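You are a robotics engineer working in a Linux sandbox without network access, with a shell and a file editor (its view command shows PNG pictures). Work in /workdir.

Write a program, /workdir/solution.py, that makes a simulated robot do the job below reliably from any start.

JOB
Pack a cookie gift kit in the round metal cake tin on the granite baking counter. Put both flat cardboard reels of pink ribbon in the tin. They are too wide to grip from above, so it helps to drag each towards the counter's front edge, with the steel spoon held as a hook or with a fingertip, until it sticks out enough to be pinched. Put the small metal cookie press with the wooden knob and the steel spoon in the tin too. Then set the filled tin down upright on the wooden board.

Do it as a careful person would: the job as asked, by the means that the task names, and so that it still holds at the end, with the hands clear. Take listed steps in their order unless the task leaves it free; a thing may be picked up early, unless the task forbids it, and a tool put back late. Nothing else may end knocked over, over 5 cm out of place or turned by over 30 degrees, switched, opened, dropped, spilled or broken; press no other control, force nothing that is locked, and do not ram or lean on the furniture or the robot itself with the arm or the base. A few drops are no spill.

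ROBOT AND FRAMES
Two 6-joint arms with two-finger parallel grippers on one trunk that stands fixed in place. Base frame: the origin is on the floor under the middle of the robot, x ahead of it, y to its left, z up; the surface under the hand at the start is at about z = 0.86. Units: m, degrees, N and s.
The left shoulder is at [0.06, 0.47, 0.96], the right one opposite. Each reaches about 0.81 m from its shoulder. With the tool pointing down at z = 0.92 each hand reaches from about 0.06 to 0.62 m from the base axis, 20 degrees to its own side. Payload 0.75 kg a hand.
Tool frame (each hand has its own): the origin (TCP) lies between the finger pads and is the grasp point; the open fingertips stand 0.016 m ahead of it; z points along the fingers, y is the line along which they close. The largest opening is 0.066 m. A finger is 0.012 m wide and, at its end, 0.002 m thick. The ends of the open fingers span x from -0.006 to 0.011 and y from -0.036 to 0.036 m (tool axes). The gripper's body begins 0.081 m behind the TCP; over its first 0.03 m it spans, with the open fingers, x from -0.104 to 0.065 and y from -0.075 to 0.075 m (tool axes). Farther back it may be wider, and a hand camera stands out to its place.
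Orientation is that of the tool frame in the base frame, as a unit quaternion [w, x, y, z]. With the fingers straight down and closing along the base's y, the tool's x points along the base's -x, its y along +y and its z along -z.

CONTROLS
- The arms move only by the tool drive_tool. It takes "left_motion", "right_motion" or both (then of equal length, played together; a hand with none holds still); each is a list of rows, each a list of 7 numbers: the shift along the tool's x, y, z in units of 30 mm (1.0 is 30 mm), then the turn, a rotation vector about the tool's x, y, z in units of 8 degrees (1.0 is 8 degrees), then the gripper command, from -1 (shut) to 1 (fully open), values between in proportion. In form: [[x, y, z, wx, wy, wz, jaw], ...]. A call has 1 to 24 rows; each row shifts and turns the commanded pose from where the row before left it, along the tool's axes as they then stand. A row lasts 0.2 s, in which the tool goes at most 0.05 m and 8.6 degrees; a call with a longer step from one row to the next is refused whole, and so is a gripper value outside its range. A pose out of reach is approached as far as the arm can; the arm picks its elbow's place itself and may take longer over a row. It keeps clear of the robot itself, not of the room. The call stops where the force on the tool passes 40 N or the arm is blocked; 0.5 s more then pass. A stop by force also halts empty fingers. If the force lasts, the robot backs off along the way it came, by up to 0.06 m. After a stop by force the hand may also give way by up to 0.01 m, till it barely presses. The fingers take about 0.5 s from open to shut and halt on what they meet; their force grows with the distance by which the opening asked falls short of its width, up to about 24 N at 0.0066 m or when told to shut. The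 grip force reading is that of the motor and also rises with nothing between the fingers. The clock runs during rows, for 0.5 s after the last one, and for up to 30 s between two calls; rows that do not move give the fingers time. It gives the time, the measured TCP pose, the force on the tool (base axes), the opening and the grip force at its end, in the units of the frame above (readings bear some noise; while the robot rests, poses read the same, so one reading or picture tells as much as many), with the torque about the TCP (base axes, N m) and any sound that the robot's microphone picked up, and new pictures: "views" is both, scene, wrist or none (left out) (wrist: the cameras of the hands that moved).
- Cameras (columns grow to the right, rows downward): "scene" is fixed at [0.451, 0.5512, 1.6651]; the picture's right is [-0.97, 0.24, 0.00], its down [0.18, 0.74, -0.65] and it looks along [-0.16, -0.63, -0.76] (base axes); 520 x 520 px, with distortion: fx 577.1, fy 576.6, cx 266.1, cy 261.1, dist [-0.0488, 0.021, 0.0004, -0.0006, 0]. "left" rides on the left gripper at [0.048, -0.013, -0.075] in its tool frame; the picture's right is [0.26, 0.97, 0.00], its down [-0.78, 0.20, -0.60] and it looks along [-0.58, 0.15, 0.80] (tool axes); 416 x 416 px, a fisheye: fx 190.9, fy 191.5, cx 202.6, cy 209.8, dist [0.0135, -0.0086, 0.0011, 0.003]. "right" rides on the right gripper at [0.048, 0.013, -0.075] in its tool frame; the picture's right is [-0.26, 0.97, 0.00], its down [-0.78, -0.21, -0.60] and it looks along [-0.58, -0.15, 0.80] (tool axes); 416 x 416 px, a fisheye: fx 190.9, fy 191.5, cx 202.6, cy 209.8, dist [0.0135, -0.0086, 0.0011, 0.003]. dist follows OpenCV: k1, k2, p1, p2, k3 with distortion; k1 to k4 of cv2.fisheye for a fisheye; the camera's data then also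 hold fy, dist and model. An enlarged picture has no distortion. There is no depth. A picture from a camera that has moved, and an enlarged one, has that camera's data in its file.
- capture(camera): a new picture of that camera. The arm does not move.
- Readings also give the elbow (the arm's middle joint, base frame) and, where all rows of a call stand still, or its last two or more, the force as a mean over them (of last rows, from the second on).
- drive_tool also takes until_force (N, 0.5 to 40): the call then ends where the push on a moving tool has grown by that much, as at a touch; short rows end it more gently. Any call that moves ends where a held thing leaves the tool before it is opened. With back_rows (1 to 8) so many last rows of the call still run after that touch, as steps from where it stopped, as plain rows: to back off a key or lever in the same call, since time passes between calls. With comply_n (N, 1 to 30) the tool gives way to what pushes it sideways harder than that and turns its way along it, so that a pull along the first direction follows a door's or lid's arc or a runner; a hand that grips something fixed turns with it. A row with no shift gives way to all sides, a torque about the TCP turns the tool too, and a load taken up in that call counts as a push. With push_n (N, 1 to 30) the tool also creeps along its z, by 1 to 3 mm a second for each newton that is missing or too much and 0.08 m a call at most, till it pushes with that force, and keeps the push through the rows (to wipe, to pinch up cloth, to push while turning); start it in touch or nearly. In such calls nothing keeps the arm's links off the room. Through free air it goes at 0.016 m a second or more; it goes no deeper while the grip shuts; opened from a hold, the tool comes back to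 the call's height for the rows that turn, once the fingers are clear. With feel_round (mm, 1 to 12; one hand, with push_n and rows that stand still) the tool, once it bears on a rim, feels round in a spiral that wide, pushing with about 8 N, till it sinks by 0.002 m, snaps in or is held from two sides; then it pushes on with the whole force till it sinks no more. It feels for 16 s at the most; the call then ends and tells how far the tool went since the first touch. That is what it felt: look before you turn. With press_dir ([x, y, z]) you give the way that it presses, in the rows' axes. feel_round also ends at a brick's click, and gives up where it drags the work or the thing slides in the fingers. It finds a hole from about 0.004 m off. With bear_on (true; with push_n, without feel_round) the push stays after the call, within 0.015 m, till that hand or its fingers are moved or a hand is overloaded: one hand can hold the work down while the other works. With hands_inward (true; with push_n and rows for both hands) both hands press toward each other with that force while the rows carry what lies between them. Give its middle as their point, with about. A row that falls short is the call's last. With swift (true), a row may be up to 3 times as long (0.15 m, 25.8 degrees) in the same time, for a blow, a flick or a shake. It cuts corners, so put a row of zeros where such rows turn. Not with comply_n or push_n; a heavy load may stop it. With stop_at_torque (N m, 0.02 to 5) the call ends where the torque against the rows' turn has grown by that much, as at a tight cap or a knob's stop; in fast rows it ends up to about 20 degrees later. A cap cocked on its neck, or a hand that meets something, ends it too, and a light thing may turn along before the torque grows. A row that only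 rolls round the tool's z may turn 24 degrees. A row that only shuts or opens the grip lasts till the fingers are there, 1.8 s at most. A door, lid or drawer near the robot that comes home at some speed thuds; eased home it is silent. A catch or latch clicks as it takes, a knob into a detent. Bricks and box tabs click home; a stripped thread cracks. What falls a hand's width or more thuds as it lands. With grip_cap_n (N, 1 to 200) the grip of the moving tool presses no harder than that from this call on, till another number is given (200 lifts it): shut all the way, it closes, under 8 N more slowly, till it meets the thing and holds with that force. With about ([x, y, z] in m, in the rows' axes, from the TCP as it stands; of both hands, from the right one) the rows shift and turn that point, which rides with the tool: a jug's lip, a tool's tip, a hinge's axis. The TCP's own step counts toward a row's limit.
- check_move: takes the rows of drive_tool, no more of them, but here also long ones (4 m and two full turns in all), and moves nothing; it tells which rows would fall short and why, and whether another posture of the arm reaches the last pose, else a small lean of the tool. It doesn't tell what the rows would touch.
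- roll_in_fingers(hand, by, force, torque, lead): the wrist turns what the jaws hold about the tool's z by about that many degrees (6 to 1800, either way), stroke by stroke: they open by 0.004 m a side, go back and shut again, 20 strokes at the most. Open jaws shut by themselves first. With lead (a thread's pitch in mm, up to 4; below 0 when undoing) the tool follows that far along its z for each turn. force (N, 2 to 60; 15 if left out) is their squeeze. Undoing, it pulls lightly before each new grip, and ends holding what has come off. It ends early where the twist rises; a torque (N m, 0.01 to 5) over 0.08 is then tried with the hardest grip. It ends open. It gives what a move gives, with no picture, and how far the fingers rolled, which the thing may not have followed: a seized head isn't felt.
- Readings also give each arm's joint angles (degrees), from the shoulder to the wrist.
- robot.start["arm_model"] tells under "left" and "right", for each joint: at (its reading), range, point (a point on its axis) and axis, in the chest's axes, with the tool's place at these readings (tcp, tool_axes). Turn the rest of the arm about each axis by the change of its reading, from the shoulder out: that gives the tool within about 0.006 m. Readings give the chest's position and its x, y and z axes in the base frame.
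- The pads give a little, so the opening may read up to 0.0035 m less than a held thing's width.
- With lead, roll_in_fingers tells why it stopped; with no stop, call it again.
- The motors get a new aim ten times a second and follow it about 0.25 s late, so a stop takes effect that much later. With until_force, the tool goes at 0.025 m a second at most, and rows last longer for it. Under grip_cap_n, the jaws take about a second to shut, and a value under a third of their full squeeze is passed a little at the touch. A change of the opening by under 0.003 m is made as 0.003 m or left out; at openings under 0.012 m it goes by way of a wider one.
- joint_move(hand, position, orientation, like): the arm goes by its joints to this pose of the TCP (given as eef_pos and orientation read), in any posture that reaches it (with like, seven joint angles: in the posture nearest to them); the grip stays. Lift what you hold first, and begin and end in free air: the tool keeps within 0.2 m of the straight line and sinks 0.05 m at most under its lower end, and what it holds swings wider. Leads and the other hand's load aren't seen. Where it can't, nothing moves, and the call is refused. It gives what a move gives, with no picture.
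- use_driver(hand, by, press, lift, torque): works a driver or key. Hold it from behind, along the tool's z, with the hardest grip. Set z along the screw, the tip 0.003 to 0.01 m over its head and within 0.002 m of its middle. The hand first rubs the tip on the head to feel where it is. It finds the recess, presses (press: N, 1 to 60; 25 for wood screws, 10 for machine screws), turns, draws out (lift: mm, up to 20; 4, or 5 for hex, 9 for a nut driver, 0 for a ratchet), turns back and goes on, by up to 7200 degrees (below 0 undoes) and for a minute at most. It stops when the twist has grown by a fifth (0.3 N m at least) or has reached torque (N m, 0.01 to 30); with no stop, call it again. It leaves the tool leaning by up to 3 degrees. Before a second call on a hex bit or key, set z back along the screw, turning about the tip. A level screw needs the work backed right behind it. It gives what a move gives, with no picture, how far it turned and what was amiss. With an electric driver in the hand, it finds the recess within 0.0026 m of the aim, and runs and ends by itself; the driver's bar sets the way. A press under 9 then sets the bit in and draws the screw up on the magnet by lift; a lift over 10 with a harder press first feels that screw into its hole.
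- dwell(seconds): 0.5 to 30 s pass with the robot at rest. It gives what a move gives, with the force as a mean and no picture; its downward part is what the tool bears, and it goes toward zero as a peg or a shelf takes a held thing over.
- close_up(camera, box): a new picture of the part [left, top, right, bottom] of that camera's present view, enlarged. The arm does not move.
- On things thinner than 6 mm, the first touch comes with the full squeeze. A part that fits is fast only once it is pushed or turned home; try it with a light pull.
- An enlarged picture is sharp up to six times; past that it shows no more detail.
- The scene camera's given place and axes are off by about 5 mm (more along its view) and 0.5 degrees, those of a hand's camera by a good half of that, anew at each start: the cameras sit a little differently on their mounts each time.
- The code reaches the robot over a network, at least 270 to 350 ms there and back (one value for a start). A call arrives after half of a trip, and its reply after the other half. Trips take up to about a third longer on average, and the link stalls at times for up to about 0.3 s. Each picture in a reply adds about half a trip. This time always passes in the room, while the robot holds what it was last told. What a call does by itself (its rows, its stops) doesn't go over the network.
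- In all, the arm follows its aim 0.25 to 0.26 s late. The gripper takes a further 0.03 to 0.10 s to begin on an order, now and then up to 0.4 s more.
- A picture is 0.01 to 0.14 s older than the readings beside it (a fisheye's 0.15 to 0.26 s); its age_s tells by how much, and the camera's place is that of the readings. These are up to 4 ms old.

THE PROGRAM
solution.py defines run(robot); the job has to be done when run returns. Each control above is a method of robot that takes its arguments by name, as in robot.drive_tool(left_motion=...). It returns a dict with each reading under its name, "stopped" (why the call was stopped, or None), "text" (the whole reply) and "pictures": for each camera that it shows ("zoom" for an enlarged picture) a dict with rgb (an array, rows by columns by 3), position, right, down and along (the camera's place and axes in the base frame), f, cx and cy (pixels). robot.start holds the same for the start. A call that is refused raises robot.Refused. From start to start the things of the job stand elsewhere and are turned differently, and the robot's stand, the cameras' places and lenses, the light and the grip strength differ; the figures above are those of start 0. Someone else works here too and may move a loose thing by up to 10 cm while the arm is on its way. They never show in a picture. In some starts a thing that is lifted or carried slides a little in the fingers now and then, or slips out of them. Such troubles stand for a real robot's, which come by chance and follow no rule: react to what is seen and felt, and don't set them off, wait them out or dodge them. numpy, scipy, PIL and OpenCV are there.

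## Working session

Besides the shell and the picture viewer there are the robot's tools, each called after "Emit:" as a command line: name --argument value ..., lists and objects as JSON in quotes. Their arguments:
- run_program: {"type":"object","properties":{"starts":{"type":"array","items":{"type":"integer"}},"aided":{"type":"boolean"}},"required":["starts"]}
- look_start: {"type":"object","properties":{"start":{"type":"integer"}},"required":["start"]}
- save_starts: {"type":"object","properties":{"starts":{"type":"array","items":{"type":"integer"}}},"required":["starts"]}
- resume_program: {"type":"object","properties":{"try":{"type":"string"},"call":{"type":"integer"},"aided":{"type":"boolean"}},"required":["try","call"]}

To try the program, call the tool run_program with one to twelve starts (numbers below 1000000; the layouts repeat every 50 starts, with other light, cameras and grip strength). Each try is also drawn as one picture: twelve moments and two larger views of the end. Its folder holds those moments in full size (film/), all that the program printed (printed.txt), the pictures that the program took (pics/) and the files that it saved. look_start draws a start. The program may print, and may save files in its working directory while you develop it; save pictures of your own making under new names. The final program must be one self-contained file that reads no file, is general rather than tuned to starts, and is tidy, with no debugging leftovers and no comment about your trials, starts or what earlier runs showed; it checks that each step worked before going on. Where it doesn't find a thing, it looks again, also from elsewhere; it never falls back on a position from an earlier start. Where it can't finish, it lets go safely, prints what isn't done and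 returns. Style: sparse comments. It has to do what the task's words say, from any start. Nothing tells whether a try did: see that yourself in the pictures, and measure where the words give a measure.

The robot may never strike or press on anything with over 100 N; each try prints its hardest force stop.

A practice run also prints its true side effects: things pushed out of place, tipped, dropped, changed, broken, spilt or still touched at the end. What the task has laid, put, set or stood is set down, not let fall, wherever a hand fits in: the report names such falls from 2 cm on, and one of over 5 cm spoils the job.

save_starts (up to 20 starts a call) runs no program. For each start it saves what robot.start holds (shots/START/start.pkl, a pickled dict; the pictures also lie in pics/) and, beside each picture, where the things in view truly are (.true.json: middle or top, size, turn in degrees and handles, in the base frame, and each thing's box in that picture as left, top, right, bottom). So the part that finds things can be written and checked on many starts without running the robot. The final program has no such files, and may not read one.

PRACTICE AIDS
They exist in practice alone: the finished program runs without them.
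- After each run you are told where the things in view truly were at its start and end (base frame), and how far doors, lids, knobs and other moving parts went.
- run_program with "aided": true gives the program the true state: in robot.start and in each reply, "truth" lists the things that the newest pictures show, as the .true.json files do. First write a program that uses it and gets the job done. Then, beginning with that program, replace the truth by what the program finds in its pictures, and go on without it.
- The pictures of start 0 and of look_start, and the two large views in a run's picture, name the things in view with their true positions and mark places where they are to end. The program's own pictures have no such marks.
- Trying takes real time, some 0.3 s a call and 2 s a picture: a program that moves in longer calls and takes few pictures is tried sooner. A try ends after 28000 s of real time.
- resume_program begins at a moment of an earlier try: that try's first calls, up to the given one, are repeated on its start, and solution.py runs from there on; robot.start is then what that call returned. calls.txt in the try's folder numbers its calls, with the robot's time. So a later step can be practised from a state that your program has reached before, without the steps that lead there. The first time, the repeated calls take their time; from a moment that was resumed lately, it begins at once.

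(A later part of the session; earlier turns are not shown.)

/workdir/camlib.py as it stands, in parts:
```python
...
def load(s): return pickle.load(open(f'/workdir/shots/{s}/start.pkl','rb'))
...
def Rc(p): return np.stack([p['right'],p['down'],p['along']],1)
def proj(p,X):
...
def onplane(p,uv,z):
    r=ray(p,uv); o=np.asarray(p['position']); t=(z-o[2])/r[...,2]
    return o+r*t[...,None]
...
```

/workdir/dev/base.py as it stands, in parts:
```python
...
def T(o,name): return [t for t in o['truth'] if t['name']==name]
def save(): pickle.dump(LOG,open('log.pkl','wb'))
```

View /workdir/pics/a.png

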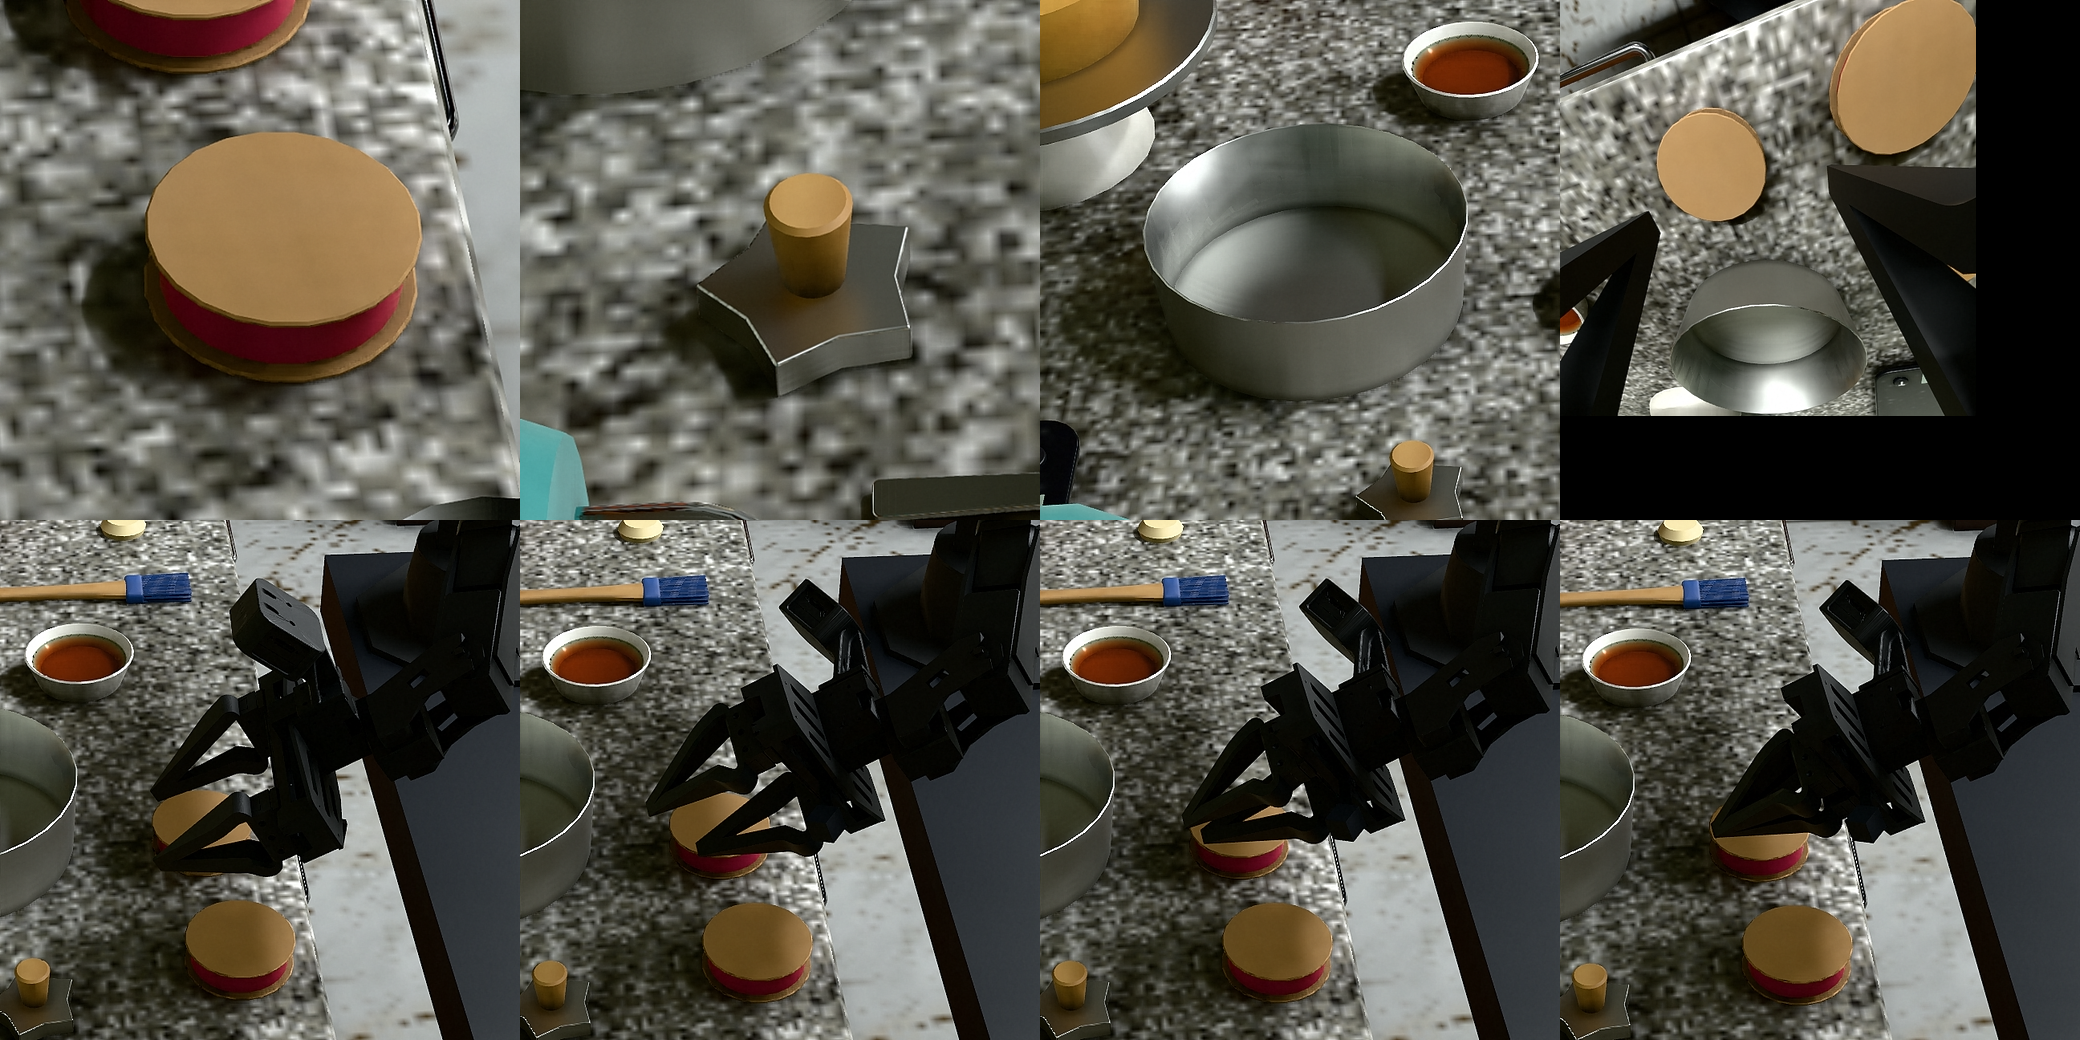

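```bash
cd /workdir; python3 - <<'E'
import pickle,numpy as np
from PIL import Image
L=pickle.load(open('runs/003_start18/log.pkl','rb'))
zs=[(t,o['pictures']['zoom']['rgb']) for t,o,_,_ in L if 'zoom' in o['pictures']]
im=Image.new('RGB',(1800,1300))
g=lambda z:(255*np.clip(z/90.,0,1)**0.6).astype(np.uint8)
for i,k in enumerate([4,5]): im.paste(Image.fromarray(g(zs[k][1])[40:400,120:480]).resize((850,850),Image.LANCZOS),(900*i,0))
ws=[o['pictures']['right']['rgb'] for t,o,_,_ in L if t in('b','pitch','half','shut')]
for i,w in enumerate(ws): im.paste(Image.fromarray((255*(w/255.)**0.5).astype(np.uint8)),(430*i,870))
im.save('pics/a.png')
E
```

```text
(no output)
```

View /workdir/pics/a.png

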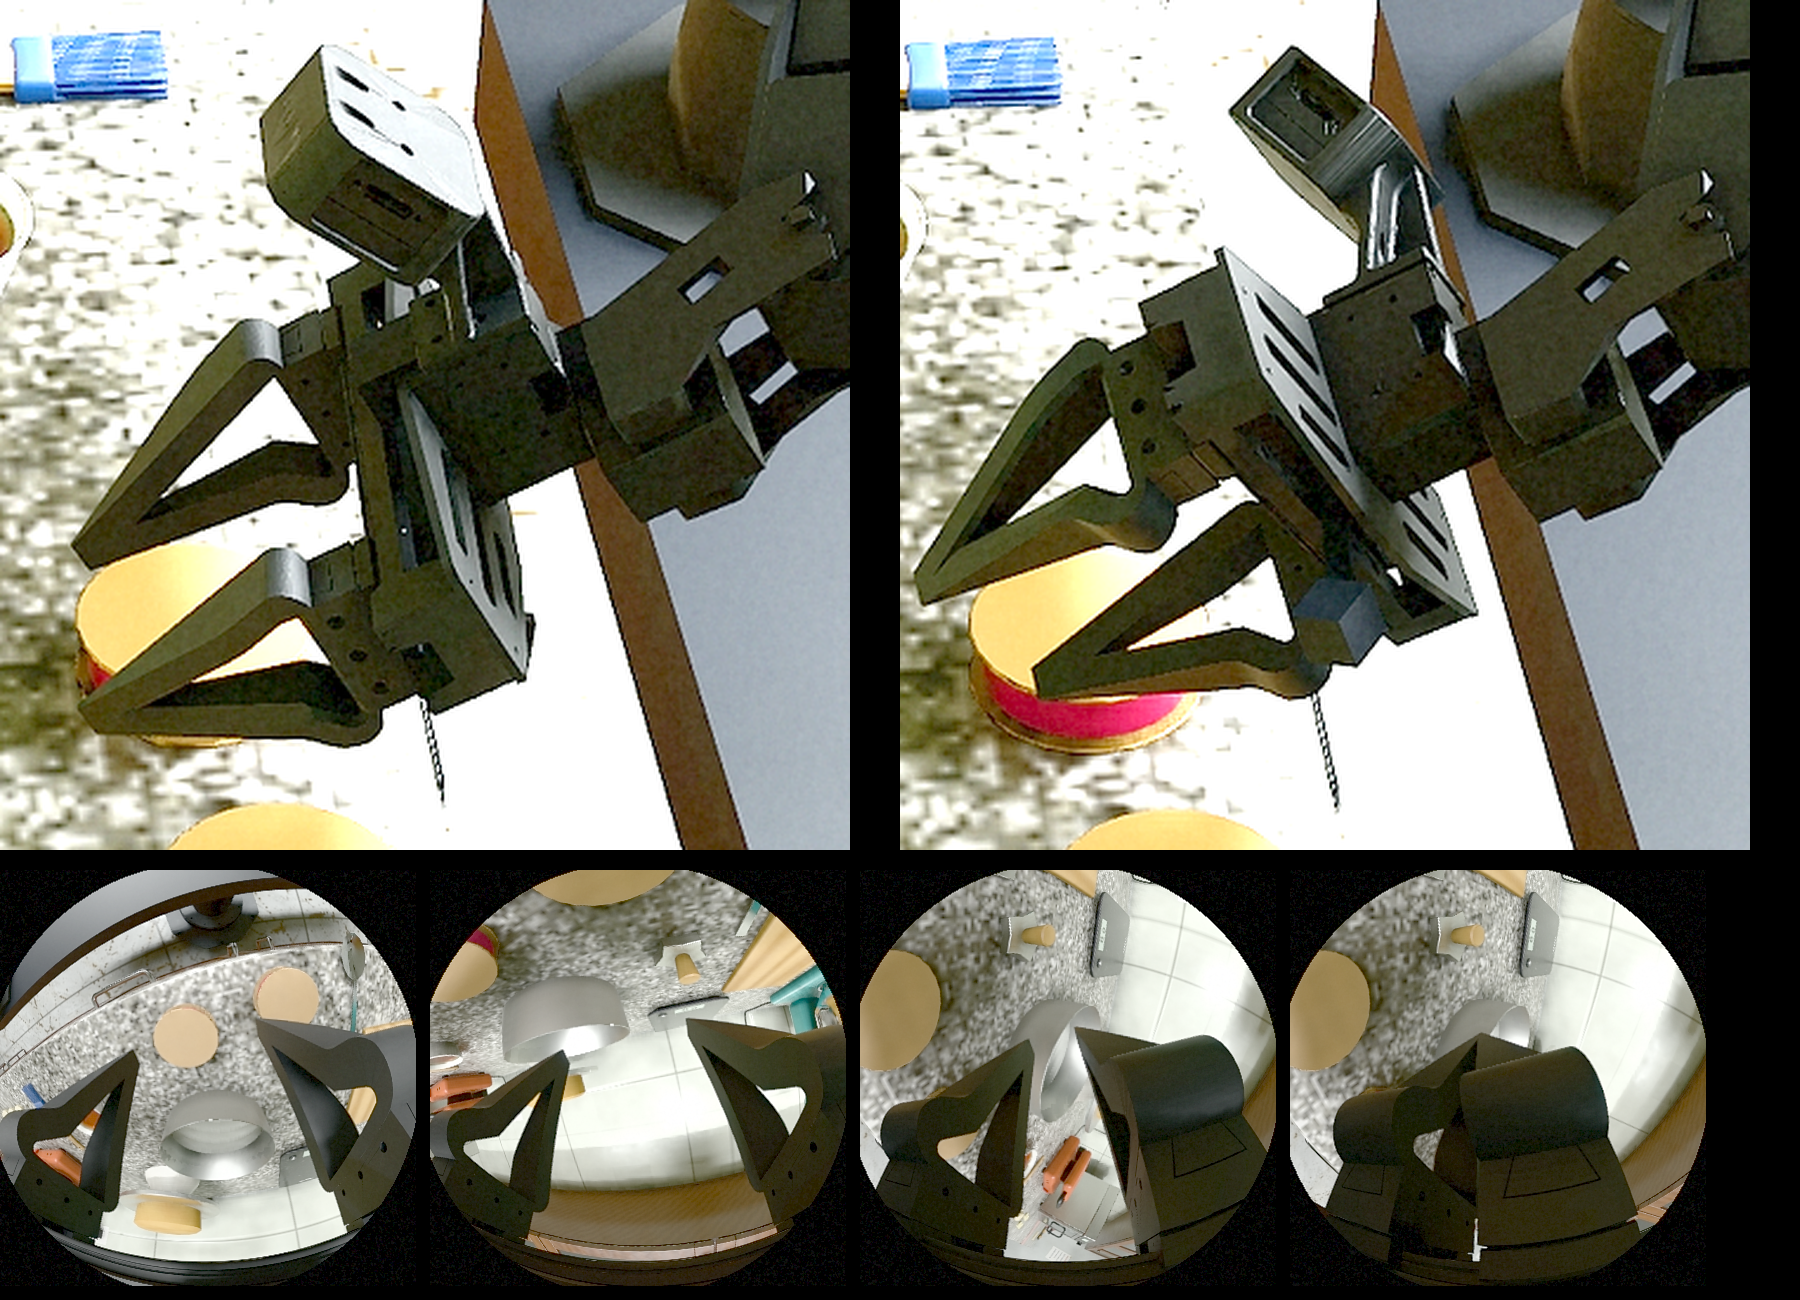

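```bash
cd /workdir; cat > reg0.py <<'E'
from camlib import *
import time
from scipy.spatial.transform import Rotation as Rot
from scipy.optimize import least_squares
Z=0.86;RES=0.001;X0,X1,Y0,Y1=0.15,0.75,-0.5,0.45
xs=np.arange(X0,X1,RES);ys=np.arange(Y0,Y1,RES)
G=np.stack(np.broadcast_arrays(xs[:,None],ys[None,:],Z),-1)
def ortho(p):
    uv=proj(p,G).astype(np.float32)
    g=cv2.cvtColor(p['rgb'],cv2.COLOR_RGB2GRAY).astype(np.float32)
    return cv2.remap(g,uv[...,0],uv[...,1],cv2.INTER_CUBIC),uv
def band(g):
    g=np.log(g.clip(0)+10);d=cv2.GaussianBlur(g,(0,0),1.2)-cv2.GaussianBlur(g,(0,0),5)
    return d/np.sqrt(cv2.GaussianBlur(d*d,(0,0),8)+0.02**2)
def moved(p,v):
    q=dict(p);R=Rot.from_rotvec(v[3:]).as_matrix()
    q['position']=np.asarray(p['position'])+v[:3]
    for k in('right','down','along'):q[k]=R@p[k]
    return q
def locate(p,M):
    v=np.zeros(6)
    for it,S in enumerate((45,10,3)):
        q=moved(p,v);g,uv=ortho(q);B=band(g);h=16
        du=np.linalg.norm(uv[1:,:-1]-uv[:-1,:-1],axis=-1);dv=np.linalg.norm(uv[:-1,1:]-uv[:-1,:-1],axis=-1)
        P=[];U=[];Q=[]
        for i in range(h+S,len(xs)-h-S,20):
            for j in range(h+S,len(ys)-h-S,20):
                if min(du[i,j],dv[i,j])<0.3 or np.hypot(uv[i,j,0]-208,uv[i,j,1]-208)>195:continue
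                t=B[i-h:i+h+1,j-h:j+h+1]
                if t.std()<0.6:continue
                r=cv2.matchTemplate(M[i-h-S:i+h+S+1,j-h-S:j+h+S+1],t,cv2.TM_CCOEFF_NORMED)
                a,b=np.unravel_index(r.argmax(),r.shape)
                if r[a,b]<0.5 or not(0<a<2*S and 0<b<2*S):continue
                da=0.5*(r[a-1,b]-r[a+1,b])/(r[a-1,b]-2*r[a,b]+r[a+1,b]);db=0.5*(r[a,b-1]-r[a,b+1])/(r[a,b-1]-2*r[a,b]+r[a,b+1])
                P.append(G[i,j]+[(a-S+da)*RES,(b-S+db)*RES,0]);U.append(uv[i,j]);Q.append(r[a,b])
        P=np.array(P);U=np.array(U)
        if len(P)<6:return None,len(P),0,0
        f=lambda v:np.r_[((onplane(moved(p,v),U,Z)-P)[:,:2]*1000).ravel(),v[:3]/0.02,v[3:]/0.1]
        for sc in((10,3,1) if it==0 else (1,0.5)): v=least_squares(f,v,loss='cauchy',f_scale=sc,x_scale=[.001]*3+[.005]*3).x
        e=np.hypot(*f(v)[:-6].reshape(-1,2).T)
    return v,len(P),(e<1).sum(),np.median(e)
if __name__=='__main__':
    L=pickle.load(open('runs/003_start18/log.pkl','rb'))
    M=band(ortho(L[0][1]['pictures']['scene'])[0])
    for t,o,_,_ in L:
        for c in('right','left'):
            if c in o['pictures']:
                t0=time.time();p=o['pictures'][c];v,n,k,e=locate(p,M)
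                if v is None: print(t,c,'fail',n);continue
                tcp=np.array(o[c+'_eef_pos']);d=Rot.from_rotvec(v[3:]).apply(tcp-p['position'])+p['position']+v[:3]-tcp
                print(t,c,'cam',(v[:3]*1000).round(1),'tcp',(d*1000).round(1),'rot',np.degrees(v[3:]).round(2),n,k,round(e,2),round(time.time()-t0,1))
E
python3 reg0.py
```

```text
start right cam [ 3.7  0.3 -0.2] tcp [ 2.2 -3.2 -0.3] rot [-1.15  0.61 -2.45] 215 181 0.37 0.7
start left cam [-5.2 -1.1  1.2] tcp [-3.1 -1.7  2.5] rot [ 0.59 -1.35 -1.59] 143 125 0.4 0.6
a right cam [ 4.8 -7.4  8. ] tcp [  3.6 -10.9   7.9] rot [-1.09  0.41 -2.59] 184 153 0.38 0.6
b right cam [ 2.5 -0.6 11.8] tcp [ 1.4 -4.1 11.7] rot [-1.12  0.39 -2.4 ] 148 125 0.41 0.6
c right cam [-3.7  0.4 -0.6] tcp [-5.  -3.  -0.7] rot [-1.18  0.56 -2.28] 148 117 0.37 0.5
d right cam [ 2.  -3.5 -1.2] tcp [ 0.9 -7.  -1.2] rot [-1.22  0.39 -2.44] 203 191 0.4 0.5
pitch right cam [3.7 1.1 8.2] tcp [ 3.  -3.2  4.7] rot [ 1.41  2.06 -2.86] 91 86 0.29 0.3
roll right cam [ 3.1 -8.7  5.3] tcp [  1.7 -10.4   5.1] rot [ 0.9  -0.54 -1.96] 94 92 0.19 0.4
half right cam [ 3.  -8.9  5.4] tcp [  1.5 -10.5   4.8] rot [ 1.31 -0.58 -2.14] 85 83 0.15 0.4
shut right cam [ 3.1 -8.6  5.1] tcp [  1.6 -10.3   4.6] rot [ 1.28 -0.6  -2.14] 87 86 0.15 0.4
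```

```bash
cd /workdir; python3 - <<'E'
from camlib import *
from PIL import Image,ImageDraw
from scipy.spatial.transform import Rotation as Rot
def qR(q): return Rot.from_quat([q[1],q[2],q[3],q[0]]).as_matrix()
res=0.00025
xs=np.arange(-0.05,0.05,res);zs=np.arange(0.03,-0.09,-res)
out=Image.new('RGB',(1640,980))
for hi,h in enumerate(['right','left']):
  for si,sg in enumerate((-1,1)):
    acc=[]
    for s in range(40):
        d=load(s);p=d['pictures'][h];R=qR(d[h+'_orientation']);t=np.array(d[h+'_eef_pos'])
        X=np.stack(np.broadcast_arrays(xs[None,:],sg*0.033,zs[:,None]),-1)@R.T+t
        uv=proj(p,X).astype(np.float32)
        acc.append(cv2.remap(p['rgb'],uv[...,0],uv[...,1],cv2.INTER_LINEAR))
    for k,a in enumerate((np.mean(acc,0),acc[3])):
        im=Image.fromarray((255*(a/255.)**0.5).astype(np.uint8));dr=ImageDraw.Draw(im)
        for x in np.arange(-0.04,0.05,0.01):
            for z in np.arange(-0.08,0.03,0.01):
                u,v=(x+0.05)/res,(0.03-z)/res;dr.ellipse([u-1.5,v-1.5,u+1.5,v+1.5],fill=(255,0,0) if abs(x)>1e-6 and abs(z)>1e-6 else (0,255,0))
        out.paste(im,(410*(hi*2+si),490*k))
out.save('pics/a.png')
d=load(0)
for h in('right','left'):
    p=d['pictures'][h];R=qR(d[h+'_orientation']);t=np.array(d[h+'_eef_pos']);print(R.T@(p['position']-t),R.T@Rc(p))
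for s in range(5):
    p=load(s)['pictures']['right'];print(p['f'],p['fy'],p['cx'],p['cy'],p['dist'])
E
```

```text
[ 0.04827056  0.01459577 -0.07502624] [[-0.25756544 -0.77551128 -0.57639162]
 [ 0.9662518  -0.2044262  -0.15672919]
 [ 0.00374186 -0.59729752  0.80207513]]
[ 0.04812364 -0.01266038 -0.07433895] [[ 0.25478327 -0.77652564 -0.57622493]
 [ 0.96695303  0.20529637  0.15081579]
 [ 0.00118973 -0.59567907  0.80315623]]
190.9 191.5 202.6 209.8 [ 0.0135 -0.0086  0.0011  0.003 ]
190.9 191.5 202.6 209.8 [ 0.0135 -0.0086  0.0011  0.003 ]
190.9 191.5 202.6 209.8 [ 0.0135 -0.0086  0.0011  0.003 ]
190.9 191.5 202.6 209.8 [ 0.0135 -0.0086  0.0011  0.003 ]
190.9 191.5 202.6 209.8 [ 0.0135 -0.0086  0.0011  0.003 ]
```

View /workdir/pics/a.png

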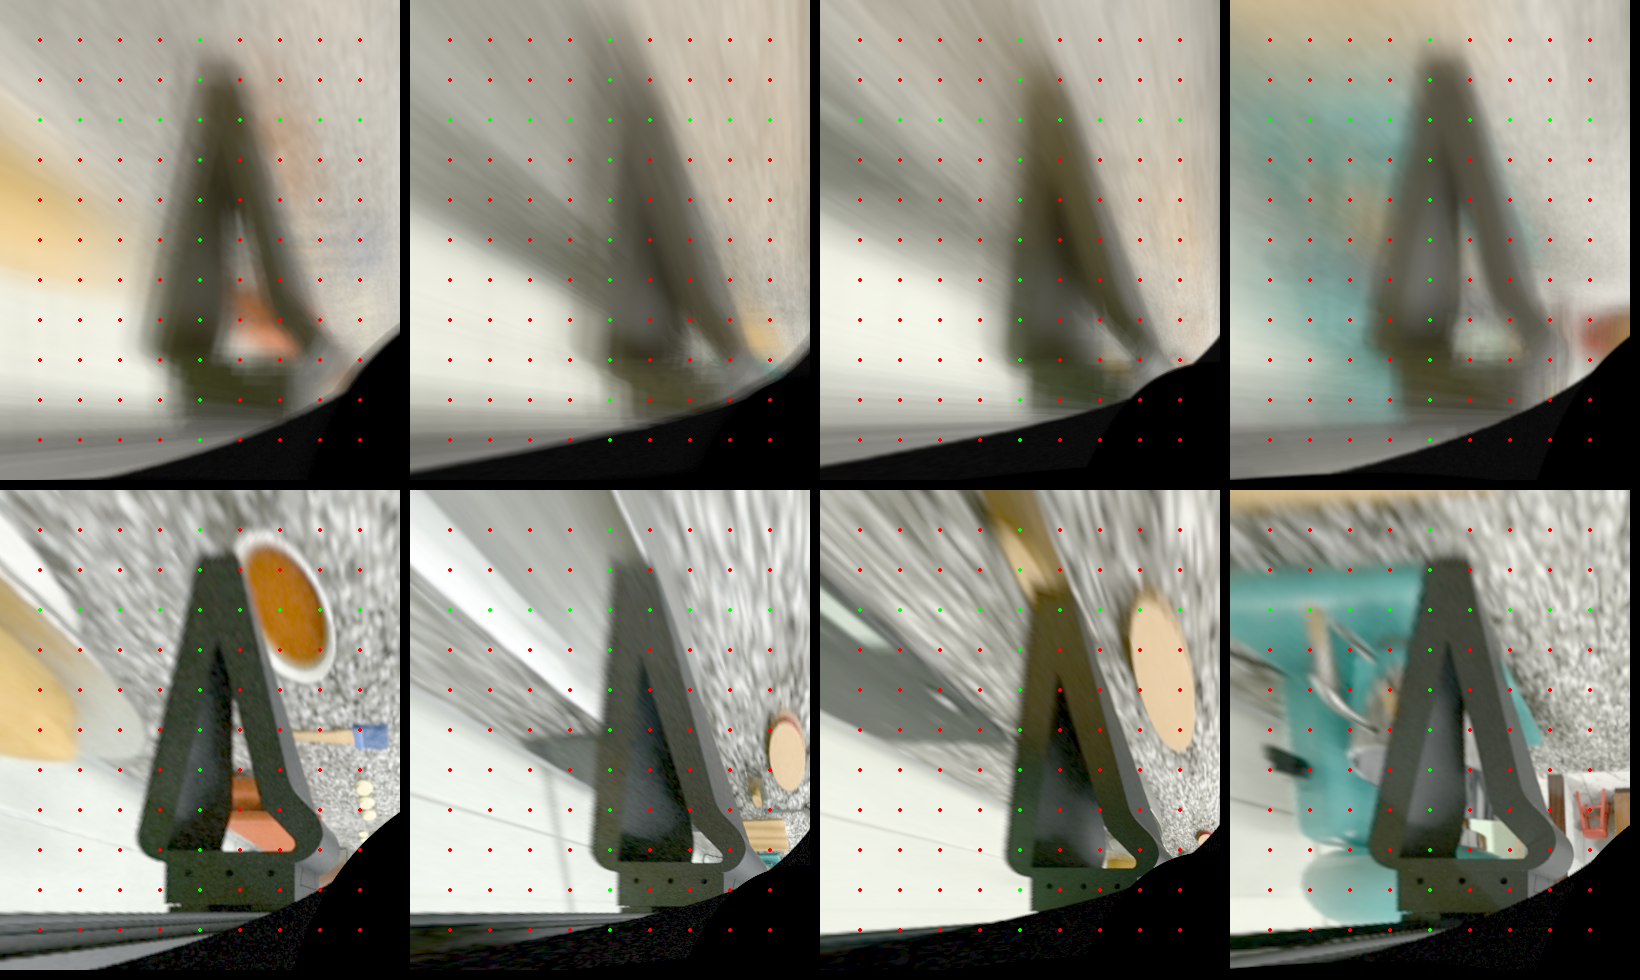

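```bash
cd /workdir; mkdir -p src; cat > src/00_head.py <<'E'
"""Pack two ribbon reels, a cookie press and a spoon in a cake tin, and set the tin on the board."""
import itertools

import cv2
import numpy as np
from scipy.ndimage import map_coordinates
from scipy.optimize import least_squares, minimize
from scipy.spatial.transform import Rotation

TOP = 0.86
UP = np.array([0.0, 0.0, 1.0])
DOWN = np.diag([-1.0, 1.0, -1.0])
MAX_OPEN = 0.066
TIP = 0.016

REEL_R, REEL_H = 0.036, 0.022
TIN_R, TIN_H = 0.090, 0.060
PRESS_R, PRESS_H, STAR_H, KNOB_R = 0.030, 0.040, 0.012, 0.009
SPOON_L = 0.19
BOARD_L, BOARD_W, BOARD_H = 0.23, 0.14, 0.012


class Trouble(Exception):
    """A step did not work out."""


def unit(v):
    v = np.asarray(v, float)
    return v / np.linalg.norm(v, axis=-1, keepdims=True)


def turn(axis, degrees):
    return cv2.Rodrigues(np.asarray(axis, float) * np.radians(degrees))[0]


def rotvec(R):
    return Rotation.from_matrix(R).as_rotvec()


def heading(degrees):
    a = np.radians(degrees)
    return np.stack([np.cos(a), np.sin(a), np.zeros_like(a)], -1)


def bearing(v):
    return float(np.degrees(np.arctan2(v[1], v[0])))


def wrap(degrees):
    return (degrees + 180) % 360 - 180


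def at(xy, z):
    return np.array([xy[0], xy[1], z], float)


def apart(a, b):
    return float(np.hypot(a[0] - b[0], a[1] - b[1]))


def angle_about(axis, a, b):
    a, b = a - axis * (a @ axis), b - axis * (b @ axis)
    return float(np.degrees(np.arctan2(axis @ np.cross(a, b), a @ b)))


def tool_frame(yaw, lean=0.0, roll=0.0):
    """Fingers down, then leaning toward the heading `yaw`, then rolled about themselves."""
    return turn(UP, yaw) @ turn([0, -1, 0], lean) @ DOWN @ turn(UP, roll)


def blur(image, sigma):
    return cv2.GaussianBlur(image, (0, 0), sigma)
E
cat > src/10_view.py <<'E'


# ---------------------------------------------------------------- pictures

class View:
    """A picture with its camera's pose."""

    def __init__(self, pic):
        self.rgb = np.ascontiguousarray(pic["rgb"])
        self.p = np.array(pic["position"], float)
        self.R = Rotation.from_matrix(np.stack([pic["right"], pic["down"], pic["along"]], 1)).as_matrix()
        self.f = np.array([pic["f"], pic.get("fy", pic["f"])], float)
        self.c = np.array([pic["cx"], pic["cy"]], float)
        self.fisheye = pic.get("model") == "fisheye"
        self.k = np.array(pic.get("dist", np.zeros(5)), float)
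        self.size = self.rgb.shape[0]
        self.usable = np.zeros(self.rgb.shape[:2], np.uint8)
        if self.fisheye:
            cv2.circle(self.usable, tuple(int(v) for v in self.c), int(0.485 * self.size), 1, -1)
        else:
            self.usable[:] = 1
        self.usable[:2] = self.usable[-2:] = self.usable[:, :2] = self.usable[:, -2:] = 0

    def _stretch(self, r2):
        k = self.k
        if self.fisheye:
            return 1 + r2 * (k[0] + r2 * (k[1] + r2 * (k[2] + r2 * k[3])))
        return 1 + r2 * (k[0] + r2 * (k[1] + r2 * k[4]))

    def pixels_local(self, c):
        r = np.hypot(c[..., 0], c[..., 1]) + 1e-12
        a = np.arctan2(r, c[..., 2])
        a = np.minimum(a, 1.5) if self.fisheye else np.tan(np.minimum(a, 1.35))
        return c[..., :2] * (a * self._stretch(a * a) / r)[..., None] * self.f + self.c

    def pixels(self, points):
        return self.pixels_local((np.asarray(points, float) - self.p) @ self.R)

    def rays_local(self, uv):
        d = (np.asarray(uv, float) - self.c) / self.f
        r = np.hypot(d[..., 0], d[..., 1]) + 1e-12
        a = r
        for _ in range(6):
            a = r / self._stretch(a * a)
        if not self.fisheye:
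            a = np.arctan(a)
        return np.concatenate([d * (np.sin(a) / r)[..., None], np.cos(a)[..., None]], -1)

    def on_level(self, uv, z):
        rays = self.rays_local(uv) @ self.R.T
        return self.p + rays * ((z - self.p[2]) / np.minimum(rays[..., 2:], -1e-3))

    def sample(self, image, points):
        """The values of a picture-sized array at points in space, and which of them are in view."""
        uv = self.pixels(points)
        flat = uv.reshape(-1, 2)
        values = map_coordinates(image, flat[:, ::-1].T, order=1, mode="nearest")
        seen = map_coordinates(self.usable, flat[:, ::-1].T, order=0)
        return values.reshape(uv.shape[:-1]), seen.reshape(uv.shape[:-1]) > 0

    def plan_view(self, grid, z):
        """The picture as seen from straight above at height z: colours, pixels, and pixels per millimetre."""
        uv = self.pixels(grid.points(z)).astype(np.float32)
        rgb = cv2.remap(self.rgb, uv[..., 0], uv[..., 1], cv2.INTER_CUBIC).astype(np.float32)
        du, dv = np.gradient(uv, axis=0), np.gradient(uv, axis=1)
        area = np.abs(du[..., 0] * dv[..., 1] - du[..., 1] * dv[..., 0])
        finest = np.sqrt((du ** 2).sum(-1) + (dv ** 2).sum(-1) + 1e-12)
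        detail = area / finest * (1.41e-3 / grid.step)
        return rgb, uv, detail * cv2.remap(self.usable, uv[..., 0], uv[..., 1], cv2.INTER_NEAREST)


class Grid:
    """A level lattice: rows run along x, columns along y."""

    def __init__(self, x0, x1, y0, y1, step=0.001):
        self.origin, self.step = np.array([x0, y0], float), step
        self.shape = (int(round((x1 - x0) / step)), int(round((y1 - y0) / step)))

    @classmethod
    def around(cls, xy, half, step=0.001):
        return cls(xy[0] - half, xy[0] + half, xy[1] - half, xy[1] + half, step)

    def points(self, z):
        i, j = np.ogrid[:self.shape[0], :self.shape[1]]
        return np.stack(np.broadcast_arrays(self.origin[0] + i * self.step, self.origin[1] + j * self.step, z), -1)

    def place(self, ij):
        return self.origin + np.asarray(ij, float) * self.step

    def index(self, xy):
        return (np.asarray(xy, float)[..., :2] - self.origin) / self.step

    def read(self, image, xy):
        ij = self.index(xy)
        return map_coordinates(image, ij.reshape(-1, 2).T, order=1, mode="nearest").reshape(ij.shape[:-1])


def log_grey(rgb):
    return np.log(np.maximum(rgb.mean(-1), 0).astype(np.float32) + 12)


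def speckle(rgb):
    """The granite's pattern in a 1 mm plan view, levelled to unit contrast."""
    g = log_grey(rgb)
    d = np.clip(blur(g, 1.1) - blur(g, 4.5), -0.4, 0.4)
    return d / np.sqrt(blur(d * d, 7) + 0.025 ** 2)


class Counter:
    """A map of the granite's pattern. The arms' readings are some degrees off; this map tells where a camera is."""
    PATCH = 14

    def __init__(self):
        self.grid = Grid(0.14, 0.76, -0.56, 0.46)
        self.total = np.zeros(self.grid.shape, np.float32)
        self.weight = np.zeros(self.grid.shape, np.float32)
        self.pattern = self.total.copy()

    def add(self, view, trust=1.0):
        rgb, _, detail = view.plan_view(self.grid, TOP)
        pattern = speckle(rgb)
        weight = cv2.erode(np.clip(detail - 0.25, 0, 0.6).astype(np.float32), np.ones((7, 7))) * trust
        weight *= blur((np.abs(pattern) > 0.5).astype(np.float32), 4) ** 2
        self.total += pattern * weight
        self.weight += weight
        self.pattern = self.total / (self.weight + 1e-3)

    def _matches(self, view, search):
        h, whole = self.PATCH, self.grid
        span = int(np.clip(2600 * (view.p[2] - TOP), 130, 330))
        centre = whole.index(view.p).astype(int)
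        lo, hi = np.maximum(centre - span, 0), np.minimum(centre + span, whole.shape)
        if (hi - lo < 4 * h).any():
            return np.zeros((0, 3)), np.zeros((0, 2))
        a, b = whole.place(lo), whole.place(hi)
        rgb, uv, detail = view.plan_view(Grid(a[0], b[0], a[1], b[1]), TOP)
        pattern = speckle(rgb)
        good = cv2.erode((detail > 0.22).astype(np.uint8), np.ones((2 * h + 1, 2 * h + 1)), borderValue=0)
        good = (good > 0) & (cv2.blur((np.abs(pattern) > 0.5).astype(np.float32), (2 * h, 2 * h)) > 0.45)
        pitch = int(np.clip(np.sqrt(good.sum() / 220), 6, 30))
        padded = cv2.copyMakeBorder(self.pattern, *[search] * 4, cv2.BORDER_CONSTANT)
        places, pixels = [], []
        for i, j in np.argwhere(good[::pitch, ::pitch]) * pitch:
            mi, mj = i + lo[0], j + lo[1]
            fit = cv2.matchTemplate(padded[mi - h:mi + h + 2 * search + 1, mj - h:mj + h + 2 * search + 1],
                                    pattern[i - h:i + h + 1, j - h:j + h + 1], cv2.TM_CCOEFF_NORMED)
            u, v = np.unravel_index(fit.argmax(), fit.shape)
            if fit[u, v] < 0.5 or not (0 < u < 2 * search and 0 < v < 2 * search):
                continue
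            du = (fit[u + 1, v] - fit[u - 1, v]) / (4 * fit[u, v] - 2 * fit[u + 1, v] - 2 * fit[u - 1, v] + 1e-9)
            dv = (fit[u, v + 1] - fit[u, v - 1]) / (4 * fit[u, v] - 2 * fit[u, v + 1] - 2 * fit[u, v - 1] + 1e-9)
            places.append(at(whole.place([mi + u + du - search, mj + v + dv - search]), TOP))
            pixels.append(uv[i, j])
        return np.array(places).reshape(-1, 3), np.array(pixels).reshape(-1, 2)

    def locate(self, view, search):
        """Correct the view's pose by the map. Returns the number of patches that agree, 0 on failure."""
        p0, R0 = view.p, view.R
        v = np.zeros(6)
        for reach, scales in ((search, (8, 3, 1)), (8, (2, 0.8)), (3, (0.5,))):
            places, pixels = self._matches(view, reach)
            if len(places) < 8:
                break
            rays = view.rays_local(pixels) @ R0.T

            def misfit(v):
                d = rays @ cv2.Rodrigues(v[3:])[0].T
                p = p0 + v[:3]
                hit = p + d * ((TOP - p[2]) / np.minimum(d[:, 2:], -1e-3))
                return np.r_[1000 * (hit - places)[:, :2].ravel(), v[:3] / 0.03, v[3:] / 0.1]

            for scale in scales:
                v = least_squares(misfit, v, loss="cauchy", f_scale=scale, x_scale=[1e-3] * 3 + [5e-3] * 3).x
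            view.p, view.R = p0 + v[:3], cv2.Rodrigues(v[3:])[0] @ R0
        else:
            agree = np.hypot(*misfit(v)[:-6].reshape(-1, 2).T) < 1.2
            if agree.sum() >= max(14, 0.4 * len(agree)) and np.ptp(places[agree], axis=0).max() > 0.04:
                return int(agree.sum())
        view.p, view.R = p0, R0
        return 0
E
cat > src/20_arm.py <<'E'


# ---------------------------------------------------------------- arms

class Chain:
    """Forward and inverse kinematics of one arm, in the elbow-up posture."""
    JOINTS = [0, 1, 3, 4, 5, 6]

    def __init__(self, model, chest, chest_axes):
        B = np.array(chest_axes, float).T
        self.q0 = np.array(model["at"])[self.JOINTS]
        self.range = np.array(model["range"])[self.JOINTS]
        self.point = np.array(model["point"])[self.JOINTS] @ B.T + chest
        self.axis = unit(np.array(model["axis"])[self.JOINTS] @ B.T)
        self.p0 = B @ model["tcp"] + chest
        self.R0 = Rotation.from_matrix(B @ np.array(model["tool_axes"]).T).as_matrix()
        self.shoulder, self.elbow, self.wrist = self.point[1], self.point[2], self.point[4]
        self.upper = np.linalg.norm(self.elbow - self.shoulder)
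        self.fore = np.linalg.norm(self.wrist - self.elbow)
        self.to_wrist = self.R0.T @ (self.wrist - self.p0)

    def forward(self, q):
        p, R = self.p0, self.R0
        for i in range(5, -1, -1):
            T = turn(self.axis[i], q[i] - self.q0[i])
            p, R = self.point[i] + T @ (p - self.point[i]), T @ R
        return p, R

    def inverse(self, p, R):
        a, S, E, W = self.axis, self.shoulder, self.elbow, self.wrist
        w = p + R @ self.to_wrist
        bend = (self.upper ** 2 + self.fore ** 2 - (w - S) @ (w - S)) / (2 * self.upper * self.fore)
        if abs(bend) >= 1:
            return None
        d1 = angle_about(a[0], W - S, w - S)
        now = angle_about(a[2], S - E, W - E)
        d3 = np.sign(now) * np.degrees(np.arccos(bend)) - now
        T1, T3 = turn(a[0], d1), turn(a[2], d3)
        d2 = angle_about(a[1], E + T3 @ (W - E) - S, T1.T @ (w - S))
        M = (T1 @ turn(a[1], d2) @ T3).T @ R @ self.R0.T
        now = angle_about(a[4], a[3], a[5])
        d5 = np.sign(now) * np.degrees(np.arccos(np.clip(a[3] @ M @ a[5], -1, 1))) - now
        T5 = turn(a[4], d5)
        d4 = angle_about(a[3], T5 @ a[5], M @ a[5])
        d6 = angle_about(a[5], a[4], (turn(a[3], d4) @ T5).T @ M @ a[4])
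        return wrap(self.q0 + [d1, d2, d3, d4, d5, d6])

    def margin(self, q):
        """Degrees left to the nearest joint limit, stretched elbow or straight wrist."""
        if q is None:
            return -90.0
        return float(min((q - self.range[:, 0]).min(), (self.range[:, 1] - q).min(),
                         0.6 * (q[2] - 10), 0.6 * (q[4] - 12)))
E
cat > /tmp/t.py <<'E'
exec(open('/workdir/src/00_head.py').read()+open('/workdir/src/10_view.py').read()+open('/workdir/src/20_arm.py').read())
import pickle,time
L=pickle.load(open('/workdir/runs/003_start18/log.pkl','rb'))
st=L[0][1]
for h in('left','right'):
    ch=Chain(st['arm_model'][h],np.array(st['chest position']),st['chest axes'])
    for t,o,_,_ in L[3:]:
        if h+'_eef_pos' not in o: continue
        q=np.array(o[h+'_joint angles'])[Chain.JOINTS];p,R=ch.forward(q)
        w,x,y,z=o[h+'_orientation'];Rr=Rotation.from_quat([x,y,z,w]).as_matrix()
        print(h,t,((p-o[h+'_eef_pos'])*1000).round(1),np.degrees(rotvec(R@Rr.T)).round(2),(ch.inverse(p,R)-q).round(2))
        if h=='left':break
C=Counter();C.add(View(st['pictures']['scene']))
for t,o,_,_ in L:
    if 'right' in o['pictures']:
        v=View(o['pictures']['right']);p=v.p;R=v.R;t0=time.time();n=C.locate(v,40);print(t,n,((v.p-p)*1000).round(1),np.degrees(rotvec(v.R@R.T)).round(2),round(time.time()-t0,2))
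E
python3 /tmp/t.py
```

```text
left park [ 0.1 -0.1 -0.1] [0.06 0.09 0.09] [ 0. -0.  0. -0.  0.  0.]
right park [0.1 0.5 0.2] [-0.01  0.02 -0.02] [-0.  0. -0. -0.  0. -0.]
right a [ 0.2 -0.   0.2] [-0.04 -0.1  -0.02] [-0.  0. -0.  0.  0. -0.]
right still [-0.6  0.1  0.2] [-0.01  0.07  0.08] [-0.  0. -0.  0.  0. -0.]
right still [-0.5  0.3  0. ] [-0.01  0.07  0.08] [-0.  0. -0.  0.  0. -0.]
right b [ 0.1 -0.   0.2] [ 0.07  0.01 -0.02] [-0.  0. -0.  0.  0. -0.]
right c [-0.3  0.3 -0.2] [-0.03  0.12  0.08] [-0.  0. -0.  0.  0. -0.]
right d [ 0.5 -0.3 -0.3] [ 0.01  0.06 -0.04] [-0.    0.   -0.01 -0.    0.   -0.  ]
right pitch [-0.2  0.5  0.1] [-0.   -0.    0.07] [-0.01  0.    0.02 -0.01 -0.01  0.02]
right roll [-0.   0.2  0.3] [ 0.13 -0.1   0.07] [-0.01 -0.    0.02 -0.01 -0.02  0.01]
right half [-0.   0.3 -0.5] [ 0.01 -0.05  0.07] [-0.01 -0.    0.02 -0.01 -0.02  0.01]
right shut [-0.1 -0.1 -0.3] [-0.03 -0.05 -0.06] [-0.01 -0.    0.02 -0.01 -0.02  0.01]
start 95 [ 3.7 -0.  -0.1] [-1.12  0.61 -2.44] 0.26
a 82 [ 4.6 -7.5  8. ] [-1.08  0.39 -2.58] 0.25
b 80 [ 2.5 -0.9 11.8] [-1.08  0.39 -2.39] 0.24
c 78 [-3.7  0.3 -0.5] [-1.16  0.56 -2.29] 0.24
d 129 [ 2.  -3.6 -0.9] [-1.18  0.42 -2.41] 0.26
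pitch 133 [3.4 1.2 8.2] [ 1.41  2.02 -2.86] 0.23
roll 128 [ 2.9 -8.7  5.4] [ 0.92 -0.55 -1.96] 0.26
half 107 [ 3.  -8.8  5.3] [ 1.29 -0.6  -2.15] 0.25
shut 96 [ 3.  -8.6  5.1] [ 1.29 -0.61 -2.13] 0.25
```

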